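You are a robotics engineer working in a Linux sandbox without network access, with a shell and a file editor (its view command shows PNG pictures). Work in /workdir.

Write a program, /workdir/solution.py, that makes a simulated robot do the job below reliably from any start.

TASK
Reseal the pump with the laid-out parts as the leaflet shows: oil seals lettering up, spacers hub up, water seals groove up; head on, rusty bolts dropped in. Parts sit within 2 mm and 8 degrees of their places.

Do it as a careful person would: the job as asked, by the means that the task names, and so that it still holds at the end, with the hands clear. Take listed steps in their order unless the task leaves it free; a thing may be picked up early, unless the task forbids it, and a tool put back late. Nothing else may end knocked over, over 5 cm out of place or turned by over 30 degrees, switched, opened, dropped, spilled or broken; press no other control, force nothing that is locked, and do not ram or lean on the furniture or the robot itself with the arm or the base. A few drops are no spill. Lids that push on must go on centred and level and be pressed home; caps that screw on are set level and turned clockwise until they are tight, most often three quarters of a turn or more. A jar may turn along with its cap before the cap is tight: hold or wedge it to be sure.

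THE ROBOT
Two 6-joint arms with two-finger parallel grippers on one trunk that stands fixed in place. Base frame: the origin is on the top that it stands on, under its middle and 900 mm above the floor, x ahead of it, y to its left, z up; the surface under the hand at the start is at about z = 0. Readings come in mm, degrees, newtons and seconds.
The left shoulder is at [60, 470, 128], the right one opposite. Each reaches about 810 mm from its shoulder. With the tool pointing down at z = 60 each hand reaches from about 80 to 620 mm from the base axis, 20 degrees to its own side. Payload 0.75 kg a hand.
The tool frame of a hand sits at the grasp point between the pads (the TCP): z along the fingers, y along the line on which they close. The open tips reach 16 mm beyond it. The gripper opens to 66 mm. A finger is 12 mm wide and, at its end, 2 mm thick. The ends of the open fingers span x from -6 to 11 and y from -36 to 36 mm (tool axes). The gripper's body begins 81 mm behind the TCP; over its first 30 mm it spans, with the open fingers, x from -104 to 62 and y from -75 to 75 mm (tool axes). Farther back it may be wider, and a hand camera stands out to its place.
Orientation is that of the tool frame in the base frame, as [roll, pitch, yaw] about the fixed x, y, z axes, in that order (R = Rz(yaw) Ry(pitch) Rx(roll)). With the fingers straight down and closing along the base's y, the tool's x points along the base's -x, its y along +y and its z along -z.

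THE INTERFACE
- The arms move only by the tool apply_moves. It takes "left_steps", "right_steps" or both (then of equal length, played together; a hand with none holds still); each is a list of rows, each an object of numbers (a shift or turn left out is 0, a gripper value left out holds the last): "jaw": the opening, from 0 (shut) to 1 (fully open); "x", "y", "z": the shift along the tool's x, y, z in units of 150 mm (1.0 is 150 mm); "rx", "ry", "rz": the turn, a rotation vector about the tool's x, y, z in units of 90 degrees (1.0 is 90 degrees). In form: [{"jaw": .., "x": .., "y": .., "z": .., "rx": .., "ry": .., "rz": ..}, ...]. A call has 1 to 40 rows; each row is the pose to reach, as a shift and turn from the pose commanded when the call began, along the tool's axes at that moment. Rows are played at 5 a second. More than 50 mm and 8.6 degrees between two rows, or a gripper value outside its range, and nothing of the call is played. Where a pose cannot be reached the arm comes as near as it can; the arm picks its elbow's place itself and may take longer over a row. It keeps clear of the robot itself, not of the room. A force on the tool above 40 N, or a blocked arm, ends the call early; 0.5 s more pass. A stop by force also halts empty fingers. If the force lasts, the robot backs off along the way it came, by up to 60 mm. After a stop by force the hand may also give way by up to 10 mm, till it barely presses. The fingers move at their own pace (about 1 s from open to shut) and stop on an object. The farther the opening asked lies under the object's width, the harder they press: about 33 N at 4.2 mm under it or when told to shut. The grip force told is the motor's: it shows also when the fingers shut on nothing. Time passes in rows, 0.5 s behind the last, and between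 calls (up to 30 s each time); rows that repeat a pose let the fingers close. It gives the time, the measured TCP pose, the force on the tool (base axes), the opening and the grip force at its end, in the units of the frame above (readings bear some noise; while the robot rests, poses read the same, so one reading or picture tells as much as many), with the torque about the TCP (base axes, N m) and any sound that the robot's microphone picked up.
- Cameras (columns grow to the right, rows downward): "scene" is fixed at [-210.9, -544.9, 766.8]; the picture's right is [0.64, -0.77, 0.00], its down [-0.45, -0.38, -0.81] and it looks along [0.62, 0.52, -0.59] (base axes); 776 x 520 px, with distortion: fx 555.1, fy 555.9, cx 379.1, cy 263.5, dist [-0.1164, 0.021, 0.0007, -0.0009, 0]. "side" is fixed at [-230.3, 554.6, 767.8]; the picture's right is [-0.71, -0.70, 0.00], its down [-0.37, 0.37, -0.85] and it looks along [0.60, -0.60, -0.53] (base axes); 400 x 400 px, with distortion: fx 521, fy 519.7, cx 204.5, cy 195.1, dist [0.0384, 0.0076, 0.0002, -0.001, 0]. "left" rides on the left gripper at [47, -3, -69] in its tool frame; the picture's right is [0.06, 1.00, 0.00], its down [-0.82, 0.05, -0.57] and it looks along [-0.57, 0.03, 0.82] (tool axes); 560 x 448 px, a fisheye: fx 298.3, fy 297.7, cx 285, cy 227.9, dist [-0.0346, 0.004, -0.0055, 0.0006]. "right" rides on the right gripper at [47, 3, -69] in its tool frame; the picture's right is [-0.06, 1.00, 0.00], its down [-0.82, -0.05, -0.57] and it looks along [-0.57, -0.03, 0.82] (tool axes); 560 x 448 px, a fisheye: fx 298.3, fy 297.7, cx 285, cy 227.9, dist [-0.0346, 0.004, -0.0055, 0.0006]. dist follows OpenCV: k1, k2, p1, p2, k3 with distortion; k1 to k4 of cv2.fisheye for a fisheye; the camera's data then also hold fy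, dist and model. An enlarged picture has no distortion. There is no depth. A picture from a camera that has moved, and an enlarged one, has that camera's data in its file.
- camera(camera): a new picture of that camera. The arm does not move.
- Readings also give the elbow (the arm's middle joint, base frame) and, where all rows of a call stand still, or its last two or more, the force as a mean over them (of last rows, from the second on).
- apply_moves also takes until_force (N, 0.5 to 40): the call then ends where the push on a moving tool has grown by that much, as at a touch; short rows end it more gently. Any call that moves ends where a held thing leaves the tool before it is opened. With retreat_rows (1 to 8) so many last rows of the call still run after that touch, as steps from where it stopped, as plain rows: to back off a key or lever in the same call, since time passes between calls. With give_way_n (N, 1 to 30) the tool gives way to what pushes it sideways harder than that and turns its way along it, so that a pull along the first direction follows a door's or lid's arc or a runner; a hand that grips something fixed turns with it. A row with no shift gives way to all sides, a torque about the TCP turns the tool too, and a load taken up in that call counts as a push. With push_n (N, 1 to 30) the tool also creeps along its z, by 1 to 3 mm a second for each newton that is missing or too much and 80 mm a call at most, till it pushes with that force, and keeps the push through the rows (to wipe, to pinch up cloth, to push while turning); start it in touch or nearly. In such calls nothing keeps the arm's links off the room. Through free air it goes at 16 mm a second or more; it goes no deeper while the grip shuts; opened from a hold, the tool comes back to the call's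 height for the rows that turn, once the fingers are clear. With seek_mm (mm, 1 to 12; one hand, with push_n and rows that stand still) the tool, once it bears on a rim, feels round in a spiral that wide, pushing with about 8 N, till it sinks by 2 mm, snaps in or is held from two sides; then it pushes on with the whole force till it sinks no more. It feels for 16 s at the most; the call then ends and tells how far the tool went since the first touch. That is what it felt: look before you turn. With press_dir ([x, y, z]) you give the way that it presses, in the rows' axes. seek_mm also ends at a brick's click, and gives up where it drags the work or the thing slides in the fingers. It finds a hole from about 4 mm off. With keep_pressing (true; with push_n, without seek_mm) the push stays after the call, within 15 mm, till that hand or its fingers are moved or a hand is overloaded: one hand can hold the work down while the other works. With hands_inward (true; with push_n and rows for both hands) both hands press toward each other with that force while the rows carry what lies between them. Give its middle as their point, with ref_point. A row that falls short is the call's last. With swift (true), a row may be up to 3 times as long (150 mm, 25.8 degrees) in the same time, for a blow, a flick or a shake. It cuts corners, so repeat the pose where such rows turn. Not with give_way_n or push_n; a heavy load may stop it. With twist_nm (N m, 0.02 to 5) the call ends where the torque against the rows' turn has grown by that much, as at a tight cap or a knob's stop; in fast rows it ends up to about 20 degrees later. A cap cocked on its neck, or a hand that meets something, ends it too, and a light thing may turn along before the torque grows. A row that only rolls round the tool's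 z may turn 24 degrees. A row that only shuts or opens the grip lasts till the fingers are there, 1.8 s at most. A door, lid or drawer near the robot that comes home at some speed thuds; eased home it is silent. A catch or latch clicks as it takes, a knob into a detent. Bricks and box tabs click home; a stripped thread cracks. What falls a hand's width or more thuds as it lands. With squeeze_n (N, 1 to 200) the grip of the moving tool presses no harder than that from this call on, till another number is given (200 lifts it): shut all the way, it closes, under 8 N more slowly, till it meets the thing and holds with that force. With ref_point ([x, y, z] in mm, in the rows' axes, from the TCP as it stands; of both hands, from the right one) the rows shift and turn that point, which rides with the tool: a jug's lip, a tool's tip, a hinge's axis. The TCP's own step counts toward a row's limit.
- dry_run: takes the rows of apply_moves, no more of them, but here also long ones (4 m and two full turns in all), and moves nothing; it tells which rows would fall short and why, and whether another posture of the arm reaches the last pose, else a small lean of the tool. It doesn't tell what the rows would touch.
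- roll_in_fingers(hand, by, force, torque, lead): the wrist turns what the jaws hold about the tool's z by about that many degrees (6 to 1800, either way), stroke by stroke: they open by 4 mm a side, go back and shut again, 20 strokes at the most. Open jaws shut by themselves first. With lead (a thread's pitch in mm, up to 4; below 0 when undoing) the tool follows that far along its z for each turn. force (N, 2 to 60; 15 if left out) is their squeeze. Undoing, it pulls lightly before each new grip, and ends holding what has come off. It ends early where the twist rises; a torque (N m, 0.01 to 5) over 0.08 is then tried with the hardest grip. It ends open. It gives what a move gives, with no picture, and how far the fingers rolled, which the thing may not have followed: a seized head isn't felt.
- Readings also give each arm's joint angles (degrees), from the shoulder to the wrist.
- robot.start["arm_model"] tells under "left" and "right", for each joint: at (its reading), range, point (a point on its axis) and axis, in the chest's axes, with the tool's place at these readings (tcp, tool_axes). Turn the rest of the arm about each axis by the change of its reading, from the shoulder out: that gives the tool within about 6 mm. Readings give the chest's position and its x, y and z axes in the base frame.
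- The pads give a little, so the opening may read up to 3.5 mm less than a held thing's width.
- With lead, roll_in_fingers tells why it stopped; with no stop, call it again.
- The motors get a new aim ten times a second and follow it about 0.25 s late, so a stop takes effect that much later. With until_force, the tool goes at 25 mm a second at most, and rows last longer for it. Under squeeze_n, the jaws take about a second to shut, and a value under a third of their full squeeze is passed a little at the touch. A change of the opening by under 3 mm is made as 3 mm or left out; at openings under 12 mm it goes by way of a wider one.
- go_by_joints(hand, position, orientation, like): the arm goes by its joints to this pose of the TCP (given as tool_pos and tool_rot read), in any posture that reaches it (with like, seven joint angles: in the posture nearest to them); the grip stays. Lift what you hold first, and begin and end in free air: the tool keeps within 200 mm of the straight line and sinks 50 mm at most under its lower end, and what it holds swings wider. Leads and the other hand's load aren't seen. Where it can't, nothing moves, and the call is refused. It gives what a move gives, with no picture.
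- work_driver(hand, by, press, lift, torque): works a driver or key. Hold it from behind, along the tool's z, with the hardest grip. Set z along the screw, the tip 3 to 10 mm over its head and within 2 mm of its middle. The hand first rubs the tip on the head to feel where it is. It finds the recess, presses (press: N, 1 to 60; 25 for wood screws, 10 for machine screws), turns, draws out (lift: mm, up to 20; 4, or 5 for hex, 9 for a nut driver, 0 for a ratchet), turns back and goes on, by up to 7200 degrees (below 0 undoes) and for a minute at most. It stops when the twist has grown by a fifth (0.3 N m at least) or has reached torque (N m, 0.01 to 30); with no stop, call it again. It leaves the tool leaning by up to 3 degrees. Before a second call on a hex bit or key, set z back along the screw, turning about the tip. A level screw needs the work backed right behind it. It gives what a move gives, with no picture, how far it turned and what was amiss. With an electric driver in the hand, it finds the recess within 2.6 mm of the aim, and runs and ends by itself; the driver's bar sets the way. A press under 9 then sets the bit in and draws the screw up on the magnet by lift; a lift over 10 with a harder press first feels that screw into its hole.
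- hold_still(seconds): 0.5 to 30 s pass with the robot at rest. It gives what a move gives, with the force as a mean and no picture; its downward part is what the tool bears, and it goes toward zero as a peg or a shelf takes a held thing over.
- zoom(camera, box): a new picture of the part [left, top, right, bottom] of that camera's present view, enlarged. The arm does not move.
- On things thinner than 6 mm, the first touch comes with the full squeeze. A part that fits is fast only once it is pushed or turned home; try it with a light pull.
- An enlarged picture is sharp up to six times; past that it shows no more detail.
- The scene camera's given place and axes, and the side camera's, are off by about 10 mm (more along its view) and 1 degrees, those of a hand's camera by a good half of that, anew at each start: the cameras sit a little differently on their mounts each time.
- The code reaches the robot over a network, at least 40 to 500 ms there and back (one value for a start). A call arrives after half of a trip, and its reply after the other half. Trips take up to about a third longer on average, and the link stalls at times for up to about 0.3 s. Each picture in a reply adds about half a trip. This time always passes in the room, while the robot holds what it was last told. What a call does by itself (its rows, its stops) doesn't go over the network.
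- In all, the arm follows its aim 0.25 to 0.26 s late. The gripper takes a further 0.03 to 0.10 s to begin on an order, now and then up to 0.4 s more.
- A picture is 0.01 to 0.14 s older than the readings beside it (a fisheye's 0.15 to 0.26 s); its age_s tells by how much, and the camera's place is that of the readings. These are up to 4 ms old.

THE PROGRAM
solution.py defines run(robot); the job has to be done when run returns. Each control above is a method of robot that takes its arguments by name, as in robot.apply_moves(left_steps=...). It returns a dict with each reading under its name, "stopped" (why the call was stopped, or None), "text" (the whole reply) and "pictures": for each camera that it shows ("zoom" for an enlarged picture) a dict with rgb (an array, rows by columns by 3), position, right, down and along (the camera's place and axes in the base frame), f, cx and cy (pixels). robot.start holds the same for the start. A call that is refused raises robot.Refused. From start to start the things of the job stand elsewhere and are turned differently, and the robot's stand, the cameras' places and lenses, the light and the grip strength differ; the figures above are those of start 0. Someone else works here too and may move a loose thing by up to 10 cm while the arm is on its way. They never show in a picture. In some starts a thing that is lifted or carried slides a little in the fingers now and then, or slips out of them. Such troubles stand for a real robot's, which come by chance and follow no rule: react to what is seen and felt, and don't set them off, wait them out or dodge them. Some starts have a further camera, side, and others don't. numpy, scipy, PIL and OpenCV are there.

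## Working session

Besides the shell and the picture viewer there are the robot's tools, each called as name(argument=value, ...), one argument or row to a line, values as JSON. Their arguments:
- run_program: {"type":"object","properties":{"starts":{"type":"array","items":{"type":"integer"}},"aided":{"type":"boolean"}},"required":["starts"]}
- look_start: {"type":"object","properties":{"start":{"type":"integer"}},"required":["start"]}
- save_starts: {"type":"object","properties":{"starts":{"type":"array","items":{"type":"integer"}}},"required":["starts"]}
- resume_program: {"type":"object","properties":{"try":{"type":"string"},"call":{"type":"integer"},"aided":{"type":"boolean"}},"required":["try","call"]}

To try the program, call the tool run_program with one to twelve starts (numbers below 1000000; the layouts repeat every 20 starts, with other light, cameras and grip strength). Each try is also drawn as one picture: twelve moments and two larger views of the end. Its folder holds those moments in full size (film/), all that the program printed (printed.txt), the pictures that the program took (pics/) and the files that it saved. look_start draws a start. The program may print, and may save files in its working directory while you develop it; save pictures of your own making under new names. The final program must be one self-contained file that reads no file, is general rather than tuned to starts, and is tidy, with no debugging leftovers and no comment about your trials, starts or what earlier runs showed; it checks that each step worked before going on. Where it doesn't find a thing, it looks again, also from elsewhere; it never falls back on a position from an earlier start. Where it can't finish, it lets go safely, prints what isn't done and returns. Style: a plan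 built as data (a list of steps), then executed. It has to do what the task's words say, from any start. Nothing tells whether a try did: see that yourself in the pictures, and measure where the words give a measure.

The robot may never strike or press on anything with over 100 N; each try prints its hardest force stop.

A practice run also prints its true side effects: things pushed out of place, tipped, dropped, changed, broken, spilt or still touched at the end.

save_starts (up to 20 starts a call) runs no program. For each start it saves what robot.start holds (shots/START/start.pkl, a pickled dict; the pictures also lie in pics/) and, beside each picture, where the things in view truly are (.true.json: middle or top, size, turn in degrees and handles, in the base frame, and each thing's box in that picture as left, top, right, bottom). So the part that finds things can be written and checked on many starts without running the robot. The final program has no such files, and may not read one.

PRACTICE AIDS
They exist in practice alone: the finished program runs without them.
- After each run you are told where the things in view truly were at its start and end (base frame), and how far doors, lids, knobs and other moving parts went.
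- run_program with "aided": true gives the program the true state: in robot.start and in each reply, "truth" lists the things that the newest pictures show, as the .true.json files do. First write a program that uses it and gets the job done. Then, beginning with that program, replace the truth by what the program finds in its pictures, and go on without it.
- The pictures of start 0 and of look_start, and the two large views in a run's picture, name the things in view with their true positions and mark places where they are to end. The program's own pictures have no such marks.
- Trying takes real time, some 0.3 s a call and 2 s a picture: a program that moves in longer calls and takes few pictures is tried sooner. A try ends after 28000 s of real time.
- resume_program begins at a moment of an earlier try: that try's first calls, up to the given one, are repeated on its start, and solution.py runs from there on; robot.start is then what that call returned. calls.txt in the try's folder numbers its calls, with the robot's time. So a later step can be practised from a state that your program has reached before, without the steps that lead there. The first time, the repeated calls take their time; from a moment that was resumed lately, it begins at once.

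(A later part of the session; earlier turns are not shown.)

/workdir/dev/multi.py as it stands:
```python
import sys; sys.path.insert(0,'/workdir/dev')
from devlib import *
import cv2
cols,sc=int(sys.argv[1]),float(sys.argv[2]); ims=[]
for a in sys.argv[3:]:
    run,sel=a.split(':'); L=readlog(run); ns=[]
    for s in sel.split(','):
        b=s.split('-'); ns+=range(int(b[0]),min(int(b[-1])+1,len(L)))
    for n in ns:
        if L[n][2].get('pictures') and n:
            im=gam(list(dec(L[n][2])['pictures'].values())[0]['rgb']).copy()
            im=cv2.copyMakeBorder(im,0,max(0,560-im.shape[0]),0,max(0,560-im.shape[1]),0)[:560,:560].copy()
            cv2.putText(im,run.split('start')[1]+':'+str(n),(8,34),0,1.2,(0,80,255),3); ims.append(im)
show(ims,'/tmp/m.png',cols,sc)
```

```bash
cd /workdir; cat dev/src/j_head.py dev/src/k_bolts.py
```

```text
# ---------------------------------------------------------------- fitting the head

HEAD_WEIGHT = 11.0
TOWER_GRIP, CARRYING_GRIP = 39.0, 37.5  # the levels at which the fingers take a tower
TOWER_WIDTH = 26.0
# Where the head is aimed on the pump, try after try: mm aside, degrees of twist.
HEAD_SEARCH = [(0, 0), (0, 0), (0, 0), (1.6, 0), (-1.6, 0), (0, 1.3), (0, -1.3), (3, 0), (-3, 0)]
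SHOULDER_TORQUE = 11.6  # N m with which the shoulder still lifts
PLATE = np.array([(x, y, 0) for x in np.linspace(-29, 29, 5) for y in np.linspace(-66, 66, 10)])


def tower_grasp(side, lean, askew=0.0, roll=0.0, level=TOWER_GRIP):
    """The tool's pose in the head's frame; the fingers close across the head's width."""
    return pose_at(level * UP, TIP - 5 * UP, rot_z(side) @ turn((roll, 0, 0)) @ attitude(askew, lean))


def closes_on_tower(grasp):
    """Whether the fingers stay clear of the outer towers when they hold the middle one."""
    points = grasp(finger_points(TOWER_WIDTH + 0.4))
    outer = radial(np.abs(points) - (0, 30, 0))
    return not ((outer < np.where(points[:, 2] < 47, 13, 11)) & (points[:, 2] < HEAD_HEIGHT + 2)).any()


def holds_tower(arm):
    return -3 < arm.jaw - TOWER_WIDTH < 7


def is_empty(arm):
    return arm.jaw < 10


def is_on_pump(part):
    return part.pose.p[2] > PUMP_HEIGHT / 2


def shoulder_torque(arm, pose):
    """What the arm's own weight and the head's ask of the shoulder."""
    elbow, wrist, tool = arm.kin.frames(arm.kin.inverse(pose))
    weights = 20.6 * (elbow - arm.kin.shoulder) + 12.5 * (wrist - elbow) + 4.35 * (tool.p - wrist)
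    out = rot_z(heading(wrist - arm.kin.shoulder))[:, 0]
    return (weights + 10.3 * (tool(TIP) - arm.kin.shoulder)) @ out / 1000


def swung(arm, pose, rise, waist, twist):
    """A tool's pose after the elbow has raised the wrist, the waist has turned and the hand has swung round the wrist."""
    elbow, wrist, _ = arm.kin.frames(arm.kin.inverse(pose))
    z = wrist[2] - elbow[2] + rise
    wrist = elbow + unit((wrist - elbow) * [1, 1, 0]) * math.sqrt(arm.kin.fore ** 2 - z ** 2) + z * UP
    wrist = arm.kin.shoulder + rot_z(waist) @ (wrist - arm.kin.shoulder)
    return pose_at(wrist, -arm.kin.hand * UP, rot_z(waist + twist) @ pose.rot)


class HeadFitter(RingFitter):
    """Brings the head within the shoulder's strength and sets it on the pump."""

    def find_head(self, part, arms=None):
        """Look at the head from above; gives whether its fifth boss was made out."""
        best = None
        for slant in (8, 30):
            arm = self.view(part.pose((HEAD_HEIGHT + 4) * UP), 150, arms, slant=slant)
            fit, lead = see_head(arm.zoom(part.pose(HOLES + BOSS_HEIGHT * UP), 26), part.pose, 16)
            note("head", fit.pose.p, fit.pose.p - part.pose.p, heading(fit.pose.rot[:, 0]), fit.share, lead, [fit.share_of(k) for k in range(7)])
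            if best is None or fit.share > best[0].share:
                best = fit, lead
            if fit.share > 0.6 and lead > 12:
                break
        if best[0].share < 0.42:
            raise Lost("the head is not where it stood")
        part.pose = best[0].pose
        return best[1] > 12

    def carrying_grasp(self, part):
        """A grasp in which the left arm can lift the head and set it on the pump; None if there is none."""
        arm, clearance, options = self.left, Clearance(self.bench, 42, part), []
        for side, lean in product((-90, 90), range(-20, 16, 5)):
            grasp = tower_grasp(side, lean, level=CARRYING_GRIP)
            poses = [part.pose @ grasp, self.pump @ grasp]
            poses += [poses[0].shifted((self.pump.p[2] + 50 - part.pose.p[2]) * UP), poses[1].shifted(40 * UP)]
            cost = sum(arm.strain(arm.joints(pose)) for pose in poses) / 2 + 0.3 * abs(lean + 5)
            if cost < math.inf and max(shoulder_torque(arm, pose) for pose in poses) < SHOULDER_TORQUE:
                options.append((cost, grasp))
        best = cheapest(options, lambda option: 0.0 if is_on_pump(part) else clearance.cost(part.pose @ option[1]))

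    def hops(self, part):
        """Arms, grasps, and turns of waist and hand that bring the head to a free spot nearer by, with their costs."""
        room, clearance, home = self.bench.room(part), Clearance(self.bench, 42, part), self.left.kin.shoulder
        turns = np.array(list(product(range(-60, 61, 4), range(-160, 161, 10))))
        by_waist, by_both = (np.array([rot_z(waist + k * twist).T for waist, twist in turns]) for k in (0, 1))
        options = []
        for side, lean, askew, roll in product((-90, 90), range(-54, -11, 7), (-7, 0, 7), (-8, 0, 8)):
            grasp = tower_grasp(side, lean, askew, roll)
            pose = part.pose @ grasp
            if not closes_on_tower(grasp) or clearance.cost(pose) > 0:
                continue
            for arm in self.arms:
                q = arm.joints(pose)
                if arm.margin(q) < 3 or q[ELBOW] < 36:
                    continue
                wrist = pose(-arm.kin.hand * UP)
                plate = (((wrist - arm.kin.shoulder) @ by_waist)[:, None] + (part.pose(PLATE) - wrist) @ by_both
                         + arm.kin.shoulder)
                reach, gap = radial(plate.mean(1) - home), self.bench.under(room, plate).min(1)
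                cost = (np.maximum(0, reach - 400) * 0.3 + np.maximum(0, 16 - gap) * 2 + np.abs(turns) @ (0.1, 0.04)
                        + 1.5 * max(0, 66 - q[ELBOW]) + 0.2 * abs(lean) + 0.5 * abs(askew) + 0.9 * abs(roll))
                nearer = reach < radial(part.pose.p - home) - 30
                options += [(cost[k], arm, grasp, *turns[k]) for k in np.flatnonzero(nearer & (gap > 7))]
        return sorted(options, key=lambda option: option[0])

    def plan_hop(self, part):
        """The arm, the grasp, the rise and the turns of the best hop whose way is clear."""
        clearance = Clearance(self.bench, 42, part)
        for _, arm, grasp, waist, twist in self.hops(part):
            start, load = part.pose @ grasp, grasp.inv()(PLATE)
            end = swung(arm, start, 0, waist, twist)
            if arm.margin(arm.joints(end)) < 6 or clearance.cost(end) > 0:
                continue
            for rise in (26, 38, 52):
                path = [swung(arm, start, rise, waist * t, twist * t) for t in np.linspace(0, 1, 24)]
                joints = np.array([q for q in map(arm.joints, path) if arm.margin(q) > 3])
                if len(joints) < len(path) or np.abs(np.diff(joints, axis=0)).max() > 25:
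                    break
                if clearance.passes(path, load):
                    return arm, grasp, rise, waist, twist
        raise Failed("there is no way to bring the head nearer")

    def close_on_tower(self, part, arm, grasp):
        goal = part.pose @ grasp
        self.go(arm, arm.true_pose(arm.above(goal, 32)), 44)
        arm.follow([(arm.above(goal, 8), 6, False)])
        arm.align(TIP, goal(TIP), 1.0, 4)
        arm.lower(TIP, goal(TIP)[2], urges=1)
        note("round tower", (goal.inv() @ arm.true_pose())(TIP) - TIP)
        wrist = arm.true_pose()(-arm.kin.hand * UP)
        arm.align(TIP, wrist + unit(goal(TIP) - wrist) * norm(arm.true_pose()(TIP) - wrist), 1.3, 3)
        arm.relax()
        arm.grip(0)
        part.hold = arm.true_pose().inv() @ part.pose
        note("took head", arm.hand, arm.jaw, (goal.inv() @ arm.true_pose())(TIP) - TIP, arm.reading[arm.hand + "_gripper_force"], arm.reading["time"])
        if not holds_tower(arm):
            self.let_go_of_head(part, arm)
            raise Lost("the head is not in the fingers")

    def take_head(self, part, arm, grasp):
        self.close_on_tower(part, arm, grasp)
        arm.load = HEAD_WEIGHT

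    def set_head_back(self, part, arm):
        """Set the head down where it was taken, if it is still in the fingers."""
        if not is_empty(arm):
            there = part.pose @ part.hold.inv()
            if radial(there.p - arm.true_pose().p) > 15:
                self.go(arm, there.shifted(45 * UP), load=part.hold(PLATE - 20 * UP), pace=18)
            arm.move(there.shifted(4 * UP), pace=3, rest=2)
        pose = part.pose
        self.let_go_of_head(part, arm)
        part.pose = pose

    def let_go_of_head(self, part, arm):
        arm.load = 0.0
        arm.relax()
        pose = arm.true_pose() @ part.hold
        part.pose, part.hold = Pose(pose.p, rot_z(heading(pose.rot[:, 0]))), None
        arm.grip(44)
        arm.rise(36)

    def hop(self, part):
        """Far out the shoulder cannot lift the head, but it can hold still while the other joints move it."""
        arm, grasp, rise, waist, twist = self.plan_hop(part)
        note("hop", arm.hand, rise, waist, twist, arm.joints(part.pose @ grasp))
        self.take_head(part, arm, grasp)
        start, level = arm.true_pose(), part.pose.p[2]

        def height():
            return (arm.true_pose() @ part.hold).p[2] - level

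        for _ in range(8):
            if not holds_tower(arm):
                break
            if height() < rise - 5:
                arm.move(swung(arm, arm.true_pose(), rise - height() + 1, 0, 0), pace=5, rest=2)
                note("lifted", height(), arm.q, arm.reading[arm.hand + "_ft_force"], arm.jaw)
                continue
            arm.relax()
            here = arm.true_pose()
            wrists = [pose(-arm.kin.hand * UP) - arm.kin.shoulder for pose in (start, here)]
            waist_left = waist - wrap(heading(wrists[1]) - heading(wrists[0]))
            twist_left = wrap(waist + twist - waist_left - turn_of(here.rot @ start.rot.T)[2])
            count = 3 + int(max(abs(waist_left + twist_left) / 3.5, abs(twist_left) / 3.5, abs(waist_left)))
            eased = (1 - np.cos(np.linspace(0, math.pi, count)[1:])) / 2
            stopped = arm.move(*[swung(arm, here, 0, waist_left * t, twist_left * t) for t in eased], rest=2)
            note("swung", (arm.true_pose() @ part.hold).p, arm.q, arm.reading[arm.hand + "_ft_force"], arm.jaw)
            if not stopped:
                break
        if is_empty(arm):
            return self.set_head_back(part, arm)
        for _ in range(4):
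            before = height()
            arm.rise(-before - 5, 4, rest=2)
            note("set down", height(), arm.q, arm.reading[arm.hand + "_ft_force"], arm.jaw, arm.reading["time"])
            if not 3 < height() < before - 3:
                break
        self.let_go_of_head(part, arm)
        part.pose.p[2] = level

    def sight_pump(self, grasp):
        """The pump as seen from the posture in which the head will be set on it, so that the arm's errors cancel."""
        self.go(self.left, (self.pump @ grasp).shifted(5 * UP), 50)
        fit = Fit([self.left.zoom(self.pump(HOLES), 12)], partial(pump_outline, plungers=()), self.pump,
                  (1, 1, 1, 0.1, 0.1, 0.3), reaches=(8, 6, 4, 3), least=0.03)
        note("seat", fit.pose.p - self.pump.p, turn_of(self.pump.rot.T @ fit.pose.rot), fit.share, [fit.share_of(k) for k in range(5)])
        return fit.pose if fit.share > 0.4 else self.pump

    def see_head_in_hand(self, part):
        """Measure how the head sits in the left hand; gives its pose."""
        arm = self.left
        picture = arm.zoom((arm.true_pose() @ part.hold)(HOLES + BOSS_HEIGHT * UP), 14)
        fit = see_held_head(picture, part.hold)
        note("head in hand", (part.hold.inv() @ picture.tool.inv() @ fit.pose).p, turn_of((picture.tool @ part.hold).rot.T @ fit.pose.rot), fit.share, arm.jaw, arm.reading["time"])
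        if fit.share > 0.4:
            part.hold = picture.tool.inv() @ fit.pose
        return arm.true_pose() @ part.hold

    def land_head(self, part, seat):
        """Lower the head over the rings; where it rests on the spacers' flanges, rub it about till it sinks.

        In a weak grip it creeps down all the while it hangs, so it is looked at before each move.
        """
        arm, taken, across = self.left, part.hold.p, rot_z(heading(seat.p - self.left.kin.shoulder))[:, 1]
        for aside, twist in HEAD_SEARCH:
            if is_empty(arm):
                return
            head = self.see_head_in_hand(part)
            point, height = part.hold.p, head.p[2] - seat.p[2]
            note("over pump", aside, twist, (head.p - seat.p) @ rot_z(heading(across) - 90), turn_of(seat.rot.T @ head.rot), arm.reading["left_ft_force"])
            if height < 2:
                return
            if height > 12.5:
                crept = max(0.0, norm(point - taken) - 2.5)
                arm.follow([(arm.above(seat.shifted(5 * UP) @ part.hold.inv(), 20), 4, True)], rest=2)
                arm.align(point, seat(8 * UP), 0.8, 1 if crept > 2 else 4)
                note("aligned", (arm.true_pose()(point) - seat.p) @ rot_z(heading(across) - 90), arm.reading["time"])
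                arm.lower(point, seat.p[2] + 3.5 + 0.6 * crept, rest=2)
            else:
                spin = twist + wrap(heading(seat.rot[:, 0]) - heading(head.rot[:, 0]))
                arm.rub(point, seat.p + aside * across + (height - 4.5) * UP, spin, 4)
            note("came to", (arm.true_pose()(point) - seat.p) @ rot_z(heading(across) - 90), arm.reading["time"])
            if arm.true_pose()(point)[2] < seat.p[2] + 5.8:
                arm.lower(point, seat.p[2] - 5, 2, rest=2)

    def set_head_on(self, part, seat):
        """Set the head that is in the fingers on the pump and let go of it."""
        arm = self.left
        if is_on_pump(part):
            arm.rise(2, 2, rest=2)
        else:
            self.go(arm, seat.shifted(42 * UP) @ part.hold.inv(), load=part.hold(PLATE - 8 * UP), pace=18)
        self.land_head(part, seat)
        dropped = is_empty(arm)
        self.let_go_of_head(part, arm)
        if dropped:
            part.pose = seat.shifted(3 * UP)

    def fit_head(self, part, _):
        seat = self.pump
        for _ in range(8):
            known = self.find_head(part, [self.left] if is_on_pump(part) else None)
            off = self.pump.inv() @ part.pose
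            note("RESULT head", off.p, turn_of(off.rot))
            if radial(off.p) < 2.2 and abs(off.p[2]) < 2 and abs(heading(off.rot[:, 0])) < 4:
                return
            grasp = self.carrying_grasp(part) if known or is_on_pump(part) else None
            if grasp is None:
                self.hop(part)
                continue
            if not is_on_pump(part):
                seat = self.sight_pump(grasp)
                self.find_head(part)
            self.take_head(part, self.left, grasp)
            self.set_head_on(part, seat)
        raise Failed("the head does not sit on the pump")
# ---------------------------------------------------------------- dropping the bolts in

BOLT_TILT = 18.0
# Places of a bolt's tip at a boss: mm toward its low side, mm up, share of the tilt.
SIGHTED, DIPPED, SUNK = (10, 32, 1), (-1.8, -2.5, 1), (0, -12, 0)
# Where the tip is set down, try after try: mm aside, mm short of the hole's middle, mm pressed.
BOLT_TRIES = [(0, 1.8, 4.5), (0, 2.4, 5.5), (1.0, 1.8, 4.5), (-1.0, 1.8, 4.5)]
STANDING_BOLT = BOSS_HEIGHT + 16


class BoltFitter(HeadFitter):
    """Drops bolts into the head's bosses."""

    @property
    def head(self):
        return next(part for part in self.parts if part.kind == "head")

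    def bolt_over(self, part, boss, way, side, beyond, up, share):
        """The tool's pose that holds a bolt's tip over a boss.

        The bolt leans toward one finger, for it would swivel if it leant any other way.
        """
        low, rot = side * rot_z(way)[:, 1], attitude(way + 180)
        rot = turn(np.cross(UP, low) * share * BOLT_TILT) @ swing(rot @ part.hold.rot[:, 2], UP) @ rot
        return pose_at(boss + beyond * low + up * UP, part.hold(-BOLT_LENGTH * UP), rot)

    def approach(self, part, boss):
        """The hand's heading and the side to which the bolt leans; None if this grip allows none."""
        def nearness(option):
            poses = option[1]
            tilted, deep = (self.head.pose.inv() @ pose for pose in poses[1:])
            gaps = [gap_to_head(tilted(finger_points(10)), STANDING_BOLT).min() - 4,
                    gap_to_head(tilted(part.hold(np.outer((3, -3, -9, -15), UP)))).min() - 9,
                    gap_to_head(deep(finger_points(14)), STANDING_BOLT).min() - 1]
            clear = min(gaps) > -3.7 and all(clearance.clear(pose(BODY), 5) for pose in poses)
            return 4 * sum(max(0, 1.5 - gap) for gap in gaps) if clear else math.inf

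        arm, clearance, options = self.left, Clearance(self.bench, 14), []
        for way, side in product(range(-180, 180, 5), (-1, 1)):
            poses = [self.bolt_over(part, boss, way, side, *step) for step in (SIGHTED, DIPPED, SUNK)]
            options.append((0.5 * sum(arm.strain(arm.joints(pose)) for pose in poses), poses, way, side))
        best = cheapest(options, nearness)
        return best and best[2:]

    def sight_bolt(self, part, index):
        """Measure the held bolt and its boss in one picture; gives the approach, or None for a poor grip."""
        arm, boss = self.left, self.bosses[index]
        approach = self.approach(part, boss)
        if approach is None:
            return None
        self.go(arm, self.bolt_over(part, boss, *approach, *SIGHTED), load=load_points(part))
        self.check_held(part, arm)
        picture = arm.zoom(np.r_[[boss], arm.true_pose()(load_points(part))], 10)
        if self.measure_hold(part, arm, picture) < HELD or not suits_fitting(part):
            return None
        fit = see_boss(picture, boss, 4.5)
        note("boss", index, fit.pose.p - boss, fit.share, approach, arm.q)
        if fit.share > 0.6:
            boss[:] = fit.pose.p
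        return approach

    def hook_in(self, part, index, approach, attempt):
        """Dip the low edge of a bolt's tip into a boss, draw it across and stand it up; gives whether it is in."""
        arm, boss, tip = self.left, self.bosses[index], part.hold(-BOLT_LENGTH * UP)
        aside, back, press = BOLT_TRIES[attempt % len(BOLT_TRIES)]
        at = partial(self.bolt_over, part, boss + aside * rot_z(approach[0])[:, 0], *approach)
        outward = unit((boss - arm.kin.shoulder) * [1, 1, 0])

        def beyond_and_up():
            offset = (arm.true_pose()(tip) - boss) @ rot_z(approach[0])
            note("tip", offset * [1, approach[1], 1])
            return approach[1] * offset[1], offset[2]

        note("try", attempt, aside, back, press)
        arm.move(at(3 - back, 12, 1), at(-back, 8, 1), at(-back, 5, 1), pace=5)
        arm.align(tip, at(-back, 0, 1)(tip) - 0.6 * outward, 0.7, 4)
        arm.lower(tip, boss[2] - press, 1.5, rest=2)
        up = beyond_and_up()[1]
        for draw in (1, 2.5, 4.5, 7):
            arm.drag(tip, at(draw, min(up - 2, -press), 1)(tip))
            beyond, up = beyond_and_up()
            if beyond > -0.2:
                break
        arm.move(at(draw + 1, -5, 0.5), at(draw + 0.5, -7, 0), pace=1.5, rest=2)
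        if beyond_and_up()[1] < -1.5:
            arm.move(at(*SUNK), pace=1.5, rest=2)
            if beyond_and_up()[1] < -6.5 and shank_in_boss(arm.zoom(boss, 16), boss):
                return True
        note("missed")
        arm.move(at(0, 8, 0), at(3, 18, 0.5), pace=5)
        return False

    def bolt_state(self, index):
        """Look at the bolt in a boss from where it was let go."""
        arm, boss, view = self.left, self.bosses[index], self.bolt_views[index]
        if norm(arm.true_pose().p - view.p) > 8:
            self.go(arm, view, 30)
        return see_dropped_bolt(arm.zoom(boss + 12 * UP, 24), boss)

    def drop_bolt(self, part, index):
        arm = self.left
        self.bosses.setdefault(index, self.head.pose(HOLES[index] + BOSS_HEIGHT * UP))
        for attempt in range(4 * len(BOLT_TRIES)):
            if part.hold is None:
                self.fetch(part)
            approach = self.sight_bolt(part, index)
            if approach and self.hook_in(part, index, approach, attempt):
                break
            if approach is None or (attempt + 1) % len(BOLT_TRIES) == 0:
                self.check_held(part, arm)
                self.put_down(part, arm)
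        else:
            raise Failed("the bolt does not go into its hole")
        arm.grip(14)
        part.hold, part.pose = None, Pose(self.bosses[index], LEVEL)
        above = arm.true_pose().shifted(14 * UP)
        arm.move(above, above.shifted(-42 * rot_z(approach[0])[:, 0]), pace=8)
        arm.grip(30)
        self.bolt_views[index] = arm.true_pose()
        state = self.bolt_state(index)
        note("RESULT bolt", index, state)
        if state == "empty":
            raise Lost("the bolt is not in its hole")

    def work_head_about(self, end, attempt):
        """Twist the head to and fro by an outer tower, drawing it every way in turn, each time a little harder."""
        arm, phase = self.left, np.linspace(0, 2 * math.pi, 81)[1:]
        self.close_on_tower(self.head, arm, tower_grasp(-90, -5).shifted(30 * end * EY))
        start, way = arm.true_pose(), phase / 2 + attempt
        out = rot_z(heading(start.p - arm.kin.shoulder)) * min(1 + 0.3 * attempt, 2.2)
        petals = np.sin(2.5 * phase)[:, None] * np.c_[4 * np.cos(way), 11 * np.sin(way), 0 * way]
        arm.move(*[pose_at(start(TIP) + out @ petal, TIP, rot_z(twist) @ start.rot)
                   for petal, twist in zip(petals, 2 * np.sin(10 * phase))], rest=2)
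        arm.relax()
        self.head.hold = None
        arm.grip(38)
        arm.rise(30)

    def settle_bolts(self):
        """Bolts stand on the pump's top where the head sits a little off; work it about till all have dropped."""
        standing = sorted(self.bolt_views)
        for attempt in range(16):
            note("settle", attempt, standing)
            while standing and self.bolt_state(standing[-1]) == "down":
                standing.pop()
            if not standing:
                return
            end = np.sign(HOLES[standing[-1], 1])
            self.work_head_about(end if end and attempt % 3 < 2 else (-1) ** attempt, attempt)
        raise Failed("not all bolts drop into the pump")
```

```bash
cd /workdir; cat dev/devlib.py; cat dev/exp12.py | head -60; for d in runs/03[0-3]_*; do echo "$d $(head -c 150 $d/printed.txt | head -1)"; done; ls runs/033_start35
```

```text
import sys, pickle, time, os, glob, types, builtins, json
import numpy as np
np.set_printoptions(suppress=True,linewidth=200,precision=2)
def source(): return '\n\n'.join(open(f).read().rstrip()+'\n' for f in sorted(glob.glob('/workdir/dev/src/*.py')))
def load():
    m=types.ModuleType('sol'); src=source(); fn='/tmp/sol_%d.py'%(hash(src)%10**8); open(fn,'w').write(src); exec(compile(src,fn,'exec'),m.__dict__); sys.modules['sol']=m; return m
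class TimeUp(BaseException): pass
class Proxy:
    """logs every call to log.pkl (a stream)"""
    def __init__(s,robot):
        s._r=robot; s.start=robot.start; s.Refused=robot.Refused; s._f=open('log.pkl','wb'); s.n=0; s._dump(('start',{},robot.start)); s.out=open('out.txt','w')
    def _dump(s,e):
        import cv2
        n,k,r=e; r=dict(r)
        if r.get('pictures'): r['pictures']={c:dict(p,rgb=cv2.imencode('.png',p['rgb'],[cv2.IMWRITE_PNG_COMPRESSION,1])[1]) for c,p in r['pictures'].items()}
        pickle.dump((n,k,r),s._f); s._f.flush()
    def say(s,*a): builtins.print('[%d]'%s.n,*a,file=s.out,flush=True)
    def __getattr__(s,name):
        def f(**k):
            if time.time()>s.__dict__.get('deadline',1e99): raise TimeUp()
            t=time.time(); r=getattr(s._r,name)(**k); s.n+=1; s._dump((name,k,dict(r,real=time.time()-t)))
            if r.get('stopped'): s.say('STOPPED',r['stopped'])
            return r
        return f
def readlog(run):
    import cv2
    f=open(f'/workdir/runs/{run}/log.pkl','rb'); L=[]
    while True:
        try: L.append(pickle.load(f))
        except Exception: break
    return L
def dec(r):
    import cv2
    r=dict(r)
    if r.get('pictures'): r['pictures']={c:dict(p,rgb=cv2.imdecode(p['rgb'],1)) for c,p in r['pictures'].items()}
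    return r
class Fake:
    def __init__(s,L): s.start=dec(L[0][2]); s.Refused=Exception
def rebuild(S,run,upto=None):
    """arms and pictures of a logged run (pictures carry .n, the call number)"""
    L=readlog(run); rb=Fake(L); arms={h:S.Arm(rb,h) for h in S.HANDS}; P=[]
    for n,(name,k,r) in enumerate(L[:upto]):
        if n==0: continue
        if 'left_tool_pos' in r:
            for a in arms.values(): a.note(r)
        if name in('camera','zoom') and k['camera'] in arms:
            p=S.Picture(list(dec(r)['pictures'].values())[0],arms[k['camera']]); p.n=n; P.append(p)
    return L,arms,P
def truth(i):
    T={}
    for c in ['scene','left','right','side']:
        for th in json.load(open(f'/workdir/shots/{i%20}/pics/000_{c}.true.json'))['things']: T[(th['name'],tuple(th['centre']))]=th
    return list(T.values())
def calibrated(S,run,upto=None):
    """rebuild + calibration from the first 20 survey pictures, cached"""
    L,arms,P=rebuild(S,run,upto); f=f'/workdir/runs/{run}/cal.pkl'
    if not os.path.exists(f):
        sv=[]
        for h in S.HANDS: sv+=[p for p in P if p.arm is arms[h] and p.dist is not None][:len(S.SURVEY)]
        X=S.calibrate(list(arms.values()),sv); savecal(arms.values(),f,X)
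    loadcal(S,arms.values(),f)
    for p in P: p.locate()
    for a in arms.values():
        own=[p for p in P if p.arm is a and p.dist is not None][:len(S.SURVEY)]
        if len(own)==len(S.SURVEY): a.open_view=S.open_view(own)
    return L,arms,P
def savecal(arms,f,X=None):
    pickle.dump(dict({a.hand:(a.offset,a.mount.p,a.mount.rot,a.given_mount.p,a.given_mount.rot,a.given_bias) for a in arms},X=X),open(f,'wb'))
def loadcal(S,arms,f):
    C=pickle.load(open(f,'rb'))
    for a in arms:
        c=C[a.hand]; a.offset=c[0]; a.mount=S.Pose(c[1],c[2]); a.given_mount=S.Pose(c[3],c[4]); a.given_bias=c[5]
    return C.get('X')
def show(ims,out='/tmp/m.png',cols=2,scale=1.0):
    sys.path.insert(0,'/workdir'); from mont import mont
    mont([np.ascontiguousarray(np.clip(i[...,::-1] if i.ndim==3 else i,0,255).astype(np.uint8)) for i in ims],out,cols,scale)
def gam(im,g=0.55): return (255*(np.clip(im,0,255)/255.)**g).astype(np.uint8)
def draw(p,outs,g=0.55,im=None,col=(0,255,0),sc=1):
    import cv2
    if im is None:
        im=gam(p.rgb,g).copy()
        if sc!=1: im=cv2.resize(im,None,fx=sc,fy=sc,interpolation=cv2.INTER_CUBIC)
    for o in (outs if isinstance(outs,list) else [outs]):
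        for u,v in zip(p.project(o.points),o.visible):
            if v and np.abs(u).max()<3000: cv2.circle(im,tuple(np.int32(((u+0.5)*sc-0.5)*8).tolist()),8,col,-1,cv2.LINE_AA,3)
    return im
def commands(S,L,hand):
    """commanded pose after each call, None where unknown"""
    from scipy.spatial.transform import Rotation
    out=[]; c=None
    for name,k,r in L:
        if name=='go_by_joints' and k['hand']==hand: c=S.Pose(k['position'],Rotation.from_euler('xyz',k['orientation'],degrees=True).as_matrix())
        if name=='apply_moves' and hand+'_steps' in k and c is not None:
            w=k[hand+'_steps'][-1]; c=c@S.Pose(150*np.array([w[a] for a in 'xyz']),S.turn(90*np.array([w['r'+a] for a in 'xyz'])))
            if r['stopped'] or 'out of reach' in r['text']: c=None
        out.append(c)
    return out
def fmt(a):
    if isinstance(a,(float,np.floating)): return '%.2f'%a
    if isinstance(a,(list,tuple)): return '['+' '.join(map(fmt,a))+']'
    return str(a)
def begin(S,robot):
    r=Proxy(robot); S.note=lambda *a: r.say(*map(fmt,a)); return r
def checkpoint(w,r,tag):
    for a in w.arms: a.robot=None
    pickle.dump(w,open('ck_%s.pkl'%tag,'wb'))
    for a in w.arms: a.robot=r
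    r.say('CHECKPOINT',tag)
def restore(S,r,run,tag):
    w=pickle.load(open(f'/workdir/runs/{run}/ck_{tag}.pkl','rb'))
    for a in w.arms: a.robot=r
    savecal(w.arms,'cal.pkl')
    return w
def which():
    import re
    return int(re.search(r'start(\d+)',os.getcwd())[1])
import sys; sys.path.insert(0,'/workdir/dev')
from devlib import *
import traceback
S=load()
from sol import *
note=lambda *a: S.note(*a)
def measure(w,part,arm,hold0,tag):
    p=arm.zoom((arm.true_pose()@part.hold)(HOLES+BOSS_HEIGHT*UP),14)
    fit=see_held_head(p,part.hold); hold=p.tool.inv()@fit.pose
    d=hold0.inv()@hold
    note('M',tag,'t %.1f'%arm.reading['time'],d.p,turn_of(d.rot),'share %.2f'%fit.share,'w',arm.jaw,'gf',arm.reading[arm.hand+'_gripper_force'],'tip',hold.inv()(TIP))
    if fit.share>0.4: part.hold=hold
    return hold
def trial(w,part,arm,grasp,tag,far):
    note('TRIAL',tag,arm.hand,arm.joints(part.pose@grasp))
    w.take_head(part,arm,grasp); level=part.pose.p[2]; there=arm.true_pose()
    h0=measure(w,part,arm,part.hold,'0')
    if far: arm.move(swung(arm,arm.true_pose(),27,0,0),pace=5,rest=2)
    else: arm.rise(32,4)
    if holds_tower(arm):
        measure(w,part,arm,h0,'1')
        arm.note(arm.robot.hold_still(seconds=10))
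        if holds_tower(arm): measure(w,part,arm,h0,'2')
    if not holds_tower(arm): note('DROPPED',tag)
    else:
        goal=part.pose@part.hold.inv()
        goal=Pose(goal.p,there.rot)
        arm.move(goal.shifted(-3*UP),pace=4,rest=2)
    pose=part.pose
    w.let_go_of_head(part,arm); part.pose=pose
    w.find_head(part)
def pick(w,part,level,lean,far):
    c=Clearance(w.bench,42,part); best=[]
    for side,askew,arm in product((-90,90),(0,),w.arms if far else [w.left]):
        g=tower_grasp(side,lean,askew,0,level); pose=part.pose@g; q=arm.joints(pose)
        if not closes_on_tower(g) or c.cost(pose)>0 or arm.margin(q)<3 or q[ELBOW]<40: continue
        best.append((shoulder_torque(arm,pose),arm,g))
    return min(best,key=lambda b:b[0])[1:] if best else None
def run(robot):
    t0=time.time(); r=begin(S,robot); r.deadline=t0+30*60; w=S.Mechanic(r)
    try:
        w.take_stock(); savecal(w.arms,'cal.pkl'); part=w.choose('head'); w.find_head(part)
        if which() in (54,34,42,36):
            for level,lean in ((42,-12),(39,-40),(42,-26),(36,-40),(39,-26),(42,-40),(39,-12),(44,-12),(36,-26),(33,-50),(39,-50)):
                o=pick(w,part,level,lean,True)
                if o: trial(w,part,*o,('far',level,lean),True)
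        for _ in range(3):
            if w.carrying_grasp(part): break
            w.hop(part); w.find_head(part)
        for level,lean in ((39,-5),(42,-5),(36,-5),(32.5,-5),(44.5,-5),(39,-20),(36,-20),(42,-20),(39,-35),(36,-35),(39,10),(33,-45),(39,-5),(42,-5)):
            o=pick(w,part,level,lean,False)
            if o: trial(w,part,*o,('near',level,lean),False)
    except TimeUp: note('TIME CAP')
    except Exception: note(traceback.format_exc())
    print('calls',r.n)
runs/030_start30 ................ calls 689 real 2956 cpu 58 rss 348
runs/030_start34 ................ calls 642 real 2844 cpu 52 rss 346
runs/030_start35 ................ calls 772 real 3042 cpu 68 rss 347
runs/030_start38 ................ calls 774 real 3238 cpu 61 rss 347
runs/030_start40 ...X..X calls 689 real 2732 cpu 98 rss 352
runs/030_start41 .........T calls 623 real 3503 cpu 51 rss 377
runs/030_start42 ...............X calls 636 real 2822 cpu 50 rss 347
runs/030_start43 ................ calls 770 real 3181 cpu 68 rss 346
runs/030_start44 ................ calls 740 real 2963 cpu 59 rss 356
runs/030_start45 ................ calls 688 real 2801 cpu 54 rss 347
runs/030_start46 .....X...T calls 850 real 3481 cpu 82 rss 360
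runs/030_start47 ................ calls 700 real 3006 cpu 56 rss 364
runs/031_start41 .........X calls 703 real 2497 cpu 84 rss 371
runs/031_start46 ................ calls 609 real 2310 cpu 50 rss 349
runs/031_start48 ................ calls 648 real 2814 cpu 54 rss 347
runs/031_start49 ................ calls 590 real 2381 cpu 49 rss 347
runs/031_start50 .........XT calls 761 real 3481 cpu 83 rss 347
runs/031_start51 ................ calls 682 real 2818 cpu 58 rss 347
runs/031_start52 ................ calls 659 real 2655 cpu 68 rss 353
runs/031_start54 .........X calls 587 real 2067 cpu 73 rss 347
runs/031_start55 ................ calls 615 real 2567 cpu 50 rss 346
runs/031_start57 ................ calls 535 real 2462 cpu 48 rss 346
runs/031_start58 ................ calls 624 real 2672 cpu 51 rss 347
runs/031_start59 ................ calls 620 real 2483 cpu 53 rss 347
runs/032_start23 calls 328
runs/032_start28 calls 324
runs/032_start34 calls 267
runs/032_start35 calls 330
runs/032_start36 calls 75
runs/032_start41 calls 74
runs/032_start42 calls 435
runs/032_start49 calls 319
runs/032_start50 calls 273
runs/032_start54 calls 205
runs/032_start56 calls 88
runs/032_start58 calls 312
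runs/033_start23 ................ calls 729 real 2550 cpu 76 rss 347
runs/033_start28 ................ calls 777 real 2675 cpu 82 rss 346
runs/033_start34 ................ calls 593 real 2282 cpu 61 rss 346
runs/033_start35 .....X..X calls 718 real 2154 cpu 121 rss 357
runs/033_start36 ................ calls 677 real 2301 cpu 67 rss 347
runs/033_start41 ................ calls 755 real 2517 cpu 77 rss 346
runs/033_start42 ................ calls 692 real 2565 cpu 63 rss 347
runs/033_start48 ..X..X calls 293 real 1012 cpu 64 rss 347
runs/033_start50 ................ calls 731 real 2577 cpu 83 rss 354
runs/033_start51 ................ calls 756 real 2903 cpu 77 rss 347
runs/033_start53 ................ calls 652 real 2034 cpu 65 rss 349
runs/033_start56 ...X..X calls 863 real 2559 cpu 126 rss 351
cal.pkl
calls.txt
film
film.png
log.pkl
out.txt
pics
printed.txt
solution.py
src.py
```

```bash
cd /workdir; cat dev/fake.py; grep -n "LOST\|FAILED\|relocate" runs/033_start35/out.txt | tail -30; grep -n "LOST\|FAILED\|relocate\|stock" runs/033_start48/out.txt | cut -c1-900 | tail -30
```

```text
import sys; sys.path.insert(0,'/workdir/dev')
from devlib import *
from scipy.spatial.transform import Rotation
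class Echo:
    """ideal arms with an optional floor for the left fingertips"""
    Refused=KeyError
    def __init__(s,S,w): s.S,s.w,s.n,s.floor=S,w,0,None; s.cmd={a.hand:a.command for a in w.arms}; s.r=dict(w.left.reading)
    def out(s,h):
        S=s.S; a=s.w.left if h=='left' else s.w.right; q=a.kin.inverse(s.cmd[h],a.q); q=q-a.droop(q)[0]; p=a.kin.forward(q)
        if s.floor is not None: p=p.shifted(max(0,s.floor-a.true_pose(q)(S.TIP)[2])*S.UP)
        s.n+=1; s.r=dict(s.r,stopped=None,text='')
        s.r[h+'_tool_pos']=p.p; s.r[h+'_tool_rot']=Rotation.from_matrix(p.rot).as_euler('xyz',degrees=True); s.r[h+'_joint angles']=np.insert(q,2,0).tolist(); return s.r
    def apply_moves(s,**k):
        h='left' if 'left_steps' in k else 'right'; w=k[h+'_steps'][-1]; S=s.S
        s.cmd[h]=s.cmd[h]@S.Pose(150*np.array([w[a] for a in 'xyz']),S.turn(90*np.array([w['r'+a] for a in 'xyz'])))
        if 'jaw' in w: s.r[h+'_gripper_width']=max(w['jaw']*66,getattr(s,'held',0))
        return s.out(h)
    def go_by_joints(s,hand,position,orientation,like):
        s.cmd[hand]=s.S.Pose(position,Rotation.from_euler('xyz',orientation,degrees=True).as_matrix()); return s.out(hand)
def resume(S,run,tag):
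    w=pickle.load(open(f'/workdir/runs/{run}/ck_{tag}.pkl','rb')); r=Echo(S,w)
    for a in w.arms: a.robot=r
    w.left.other,w.right.other=w.right,w.left
    S.note=lambda *a: print('[%d]'%r.n,*map(fmt,a)); return w,r
13:[68] relocate oil seal [395.57   8.22   0.03] [ 1.09 -1.2  -0.25] 0.13 1.00
24:[91] relocate oil seal [ 222.56 -110.82    0.5 ] [-0.13  0.22  0.16] 0.04 0.94
28:[104] relocate oil seal [175.72 -52.81  -1.09] [-0.   -2.4  -2.02] 0.32 1.00
39:[130] relocate oil seal [523.44 -59.95   0.39] [ 0.8   1.35 -0.08] 0.40 0.83
43:[146] relocate oil seal [364.81  20.45  -0.46] [-0.87 -3.08 -1.39] 0.10 0.99
53:[164] relocate scuffed spacer [388.46  69.5    1.18] [ 1.46 -0.5   0.24] 0.36 0.85
63:[183] relocate clean spacer [289.01 -78.97   1.6 ] [2.01 0.03 0.66] 6.64 0.86
74:[212] relocate clean spacer [ 244.49 -158.9     1.29] [ 0.49 -0.9   0.36] 0.63 0.85
78:[226] relocate clean spacer [176.56 -50.83  -0.48] [ 0.95 -1.34 -1.41] 0.68 0.85
82:[236] LOST the clean spacer has slipped out of the fingers
85:[280] relocate clean spacer [355.91 101.4    5.77] [-0.09  1.4   4.84] 0.22 0.45
88:[290] relocate clean spacer [351.09 102.18   6.22] [-4.82  0.78  0.45] 0.13 0.47
91:[300] relocate clean spacer [346.91 102.68   5.17] [-4.18  0.5  -1.04] 0.64 0.46
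94:[315] relocate clean spacer [341.7  107.13   6.29] [-5.2   4.45  1.12] 0.42 0.35
95:[315] LOST the clean spacer is not where it lay
98:[359] relocate clean spacer [341.63 104.11   6.02] [-5.28  1.43  0.85] 8.91 0.43
99:[359] LOST the clean spacer is not where it lay
102:[403] relocate clean spacer [341.68 105.45   7.31] [-5.23  2.77  2.13] 0.93 0.38
103:[403] LOST the clean spacer is not where it lay
104:[403] FAILED Lost('the clean spacer is not where it lay')
107:[411] relocate water seal [478.77  95.12   1.17] [-0.07  0.34 -0.23] 0.26 0.98
127:[459] relocate water seal [539.44  79.6    0.72] [ 1.23 -0.07 -0.93] 0.11 0.98
131:[471] relocate water seal [404.84  61.92   0.71] [-0.36  0.15 -0.23] 0.27 0.97
147:[520] relocate water seal [345.37 -77.26   1.3 ] [-1.61  0.21 -1.01] 10.23 0.79
151:[534] relocate water seal [369.86  36.43  -0.25] [ 0.04 -0.81 -1.19] 0.42 1.00
160:[562] LOST the water seal is not on its plunger
167:[614] LOST no water seal was found
173:[664] LOST no water seal was found
180:[716] LOST no water seal was found
181:[716] FAILED Lost('no water seal was found')
11:[61] stock [[head [512.5  108.5   22.45]] [water seal [ 348.47 -106.99    1.55]] [water seal [315.75 -45.32   1.35]] [water seal [267.89  51.3    5.31]] [oil seal [556.8    2.     2.17]] [oil seal [ 402.8  -123.64    1.01]] [oil seal [476.14 181.4   -0.06]] [clean spacer [272.   122.     1.45]] [clean spacer [405.   107.     1.45]] [scuffed spacer [563.   189.     1.45]] [bolt [497.    21.     2.55]] [bolt [332.   112.     2.55]] [bolt [277.    86.     2.55]] [bolt [227.    22.     2.55]] [bolt [224.   113.     2.55]]]
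13:[67] relocate oil seal [475.42 180.79  -3.15] [-0.71 -0.61 -0.1 ] 0.42 0.97
24:[93] relocate oil seal [545.52   1.78  -0.55] [-11.23  -0.24   0.28] 0.01 0.01
25:[93] LOST the oil seal is not where it lay
28:[136] stock [[oil seal [396.12 275.64  82.21]] [head [512.5  108.5   22.35]] [water seal [ 348.47 -106.99    1.55]] [water seal [315.75 -45.32   1.35]] [water seal [267.89  51.3    5.31]] [oil seal [ 402.8  -123.64    1.01]] [oil seal [619.81  70.2    0.42]] [clean spacer [405.   107.     1.35]] [clean spacer [272.   122.     1.35]] [scuffed spacer [563.   189.     1.35]] [bolt [497.    21.     2.45]] [bolt [332.   112.     2.45]] [bolt [277.    86.     2.45]] [bolt [224.   113.     2.45]] [bolt [227.    22.     2.45]]]
30:[142] relocate oil seal [ 403.64 -124.82   -2.28] [ 0.86 -1.17 -0.29] 0.18 0.96
34:[154] relocate oil seal [232.43 -39.63   0.96] [-2.33 -0.98  2.61] 0.73 0.99
45:[177] FAILED Failed('no hand can take the oil seal')
47:[181] relocate scuffed spacer [566.03 190.17  -3.07] [ 3.03  1.17 -1.42] 0.40 0.84
57:[207] relocate clean spacer [271.71 122.5   -0.04] [-0.29  0.5   1.61] 0.46 0.91
67:[228] relocate clean spacer [405.49 107.39  -1.13] [0.49 0.39 0.52] 0.25 0.85
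78:[249] LOST the clean spacer is not on its plunger
80:[291] stock [[oil seal [396.12 275.64  82.21]] [oil seal [396.24 305.79  82.25]] [clean spacer [395.85 305.96  87.88]] [scuffed spacer [395.9  276.17  87.64]] [head [512.5  108.5   22.45]] [water seal [ 348.47 -106.99    1.55]] [water seal [315.75 -45.32   1.35]] [oil seal [619.81  70.2    0.42]] [water seal [267.89  51.3    5.31]] [clean spacer [584.    90.     1.45]] [bolt [497.    21.     2.55]] [bolt [332.   112.     2.55]] [bolt [277.    86.     2.55]] [bolt [227.    22.     2.55]] [bolt [224.   113.     2.55]]]
81:[291] FAILED Failed('no hand can take the clean spacer')
```

```bash
cd /workdir; grep -n "relocate\|LOST\|put down\|hold" runs/033_start56/out.txt | sed -n 12,45p | cut -c1-200; python dev/multi.py 3 0.6 033_start35:280,290,315 033_start56:272,316,360
```

```text
39:[129] relocate oil seal [ 214.35 -154.08   -0.28] [-3.4   5.88  0.  ] 0.00 0.00
40:[129] LOST the oil seal is not where it lay
45:[177] relocate oil seal [174.35 -82.31   0.33] [-0.59 -0.72 -0.01] 0.51 0.97
47:[186] hold oil seal [ 3.74  0.55 17.49] [-0.52  0.05 -0.21] 2.95 0.60 jaw 19.40
48:[188] hold oil seal [ 3.83  0.53 17.5 ] [ 0.09 -0.02  0.02] 1.19 0.61 jaw 19.40
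50:[193] hold oil seal [ 4.19  0.47 17.21] [ 0.37 -0.06 -0.29] 5.43 0.92 jaw 19.40
55:[201] relocate scuffed spacer [ 335.75 -245.56    0.9 ] [-0.25  0.44  0.97] 0.38 0.83
57:[209] hold scuffed spacer [ 3.27  0.63 19.05] [-0.14  0.13 -0.29] 0.35 0.74 jaw 17.70
58:[211] put down [164.5  -51.25  -0.06] [ 1.48  3.17 -0.8 ]
59:[216] relocate scuffed spacer [163.37 -49.42   1.29] [-1.13  1.83  1.35] 0.30 0.89
61:[223] hold scuffed spacer [ 2.59  0.53 19.64] [ 0.26  0.03 -0.05] 0.24 0.76 jaw 17.70
63:[227] LOST the scuffed spacer has slipped out of the fingers
66:[272] relocate scuffed spacer [ 197.86 -138.82    3.66] [ 3.86 -0.82  3.72] 12.72 0.36
67:[272] LOST the scuffed spacer is not where it lay
70:[316] relocate scuffed spacer [ 198.76 -139.79   -0.09] [ 4.76 -1.79 -0.03] 0.15 0.29
71:[316] LOST the scuffed spacer is not where it lay
74:[360] relocate scuffed spacer [ 197.85 -138.66    1.78] [ 3.85 -0.66  1.84] 0.31 0.33
75:[360] LOST the scuffed spacer is not where it lay
78:[365] relocate clean spacer [421.58  73.03  -0.44] [ 0.58  0.03 -0.37] 0.29 0.85
81:[377] hold clean spacer [ 2.59  0.49 19.34] [-0.39 -0.01 -0.33] 0.18 0.75 jaw 17.70
82:[379] hold clean spacer [ 2.66  0.45 19.18] [ 0.07 -0.04 -0.15] 0.36 0.74 jaw 17.30
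84:[383] hold clean spacer [ 2.46  0.54 19.61] [-0.2   0.08  0.43] 0.74 0.75 jaw 17.30
90:[393] relocate clean spacer [341.37 -70.27   1.78] [ 0.37 -0.27  1.84] 6.64 0.89
92:[403] hold clean spacer [ 2.45  0.57 19.64] [0.72 0.07 0.53] 1.59 0.78 jaw 17.70
93:[405] put down [186.88  -3.33  -0.06] [ 3.1   3.25 -0.47]
94:[410] relocate clean spacer [185.89  -3.42   0.81] [-0.99 -0.09  0.87] 0.27 0.84
96:[416] hold clean spacer [ 2.66  0.57 19.5 ] [ 0.11  0.07 -0.32] 0.09 0.78 jaw 17.70
97:[418] hold clean spacer [ 2.77  0.52 19.26] [ 0.11 -0.05 -0.24] 0.46 0.78 jaw 17.70
99:[422] hold clean spacer [ 2.66  0.51 19.56] [-0.12 -0.01  0.3 ] 0.23 0.76 jaw 17.70
107:[434] relocate water seal [365.68  83.53  -0.65] [ 0.11 -0.36 -0.24] 0.26 0.98
109:[446] hold water seal [ 4.42  0.49 16.3 ] [ 0.14 -0.01 -0.31] 0.52 0.81 jaw 18.70
110:[448] hold water seal [ 3.87  0.56 16.98] [-0.54  0.07  0.68] 1.90 0.77 jaw 18.70
118:[474] LOST the water seal is not on its plunger
125:[527] relocate water seal [470.77  93.92  -1.03] [-0.06  0.08 -0.15] 0.16 0.96
```

View /tmp/m.png

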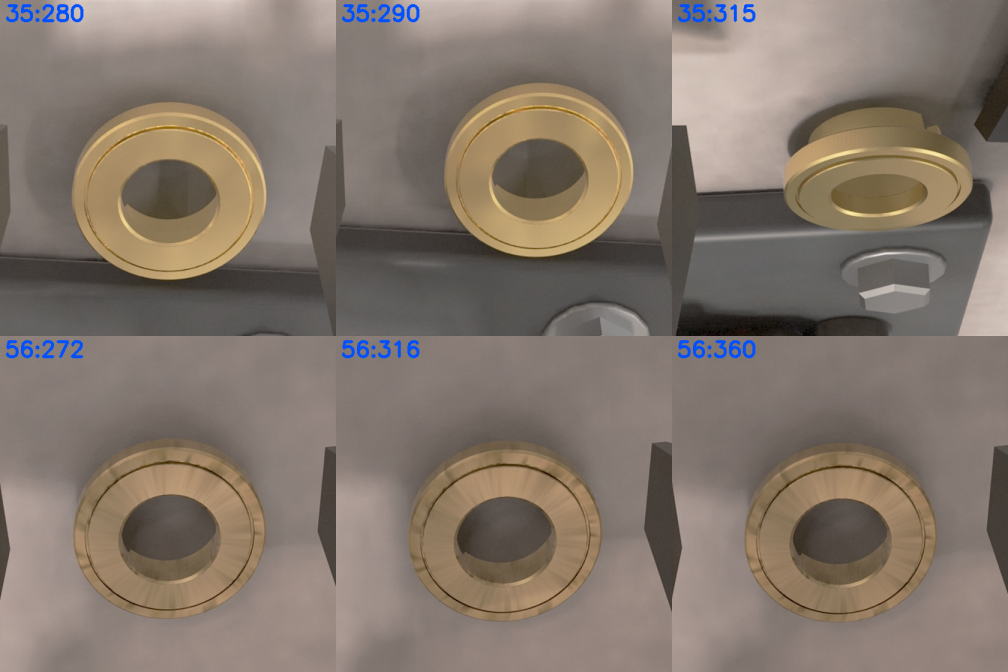

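```bash
cd /workdir; python dev/calls.py 033_start56 221 228 | cut -c1-260; python dev/calls.py 033_start35 230 237 | cut -c1-260; grep -l "slipped out" runs/*/out.txt; cat dev/calls.py
```

```text
221 apply l 2 jaw> 0.0 w 17.7 gf 14.9 [155.7, -59.8, 23.0] [-0.2, 3.9, 4.3]  []
222 apply l 7 jaw> False w 17.7 gf 14.1 [155.7, -59.4, 42.5] [-0.5, -1.5, -7.9]  []
223 zoom
224 apply l 21 jaw> False w 0.0 gf 17.1 [166.0, -54.7, 142.9] [-1.6, 7.3, -3.7] stopped in row 5 (left hand): the held thing left the tool;  []
225 go_by r 0 jaw> [] w 22.8 gf 0.1 [263.0, -417.7, 242.1] [-1.5, 0.2, -0.2]  []
226 go_by l 0 jaw> [] w 0.0 gf 17.3 [166.3, -54.7, 143.8] [0.8, -5.2, 1.7]  []
227 apply l 18 jaw> False w 0.0 gf 17.3 [387.6, 151.3, 131.2] [0.7, -0.1, 5.2]  []
228 apply l 21 jaw> False w 0.0 gf 17.1 [276.1, 413.4, 242.7] [7.8, -3.3, 5.9]  []
230 apply l 2 jaw> 0.0 w 17.6 gf 13.7 [174.4, -52.7, 16.8] [-2.9, 16.6, 1.6]  []
231 apply l 7 jaw> False w 17.6 gf 14.3 [174.1, -52.9, 36.1] [1.3, -4.2, -7.0]  []
232 zoom
233 apply l 21 jaw> False w 0.0 gf 18.6 [353.6, 117.6, 148.0] [-3.6, 4.5, -2.7] stopped in row 15 (left hand): the held thing left the tool; ['heard: thud']
234 go_by r 0 jaw> [] w 22.7 gf 0.0 [271.7, -421.8, 240.7] [-4.6, -1.2, -6.2]  []
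235 go_by l 0 jaw> [] w 0.0 gf 18.7 [353.8, 117.7, 148.1] [0.5, 0.2, -1.0]  []
236 apply l 8 jaw> False w 0.0 gf 18.6 [391.3, 218.2, 131.1] [1.2, -1.6, 4.8]  []
237 apply l 21 jaw> False w 0.0 gf 19.2 [271.8, 421.3, 240.4] [7.6, -2.3, 6.2]  []
runs/026_start1/out.txt
runs/033_start35/out.txt
runs/033_start56/out.txt
import sys; sys.path.insert(0,'/workdir/dev')
from devlib import *
run,a,b=sys.argv[1],int(sys.argv[2]),int(sys.argv[3]); L=readlog(run)
for n in range(a,b+1):
    name,k,r=L[n]; h='right' if 'right_steps' in k or k.get('hand')=='right' or k.get('camera')=='right' else 'left'
    rows=k.get(h+'_steps',[])
    if h+'_tool_pos' in r: print(n,name[:5],h[0],len(rows),'jaw>',rows and rows[-1].get('jaw') is not None and round(rows[-1]['jaw']*66,1),'w',r[h+'_gripper_width'],'gf',r[h+'_gripper_force'],r[h+'_tool_pos'],r[h+'_ft_force'],(r.get('stopped') or '')[:60], [l for l in r['text'].split('\n') if 'sound' in l.lower() or 'heard' in l.lower()])
    else: print(n,name)
```

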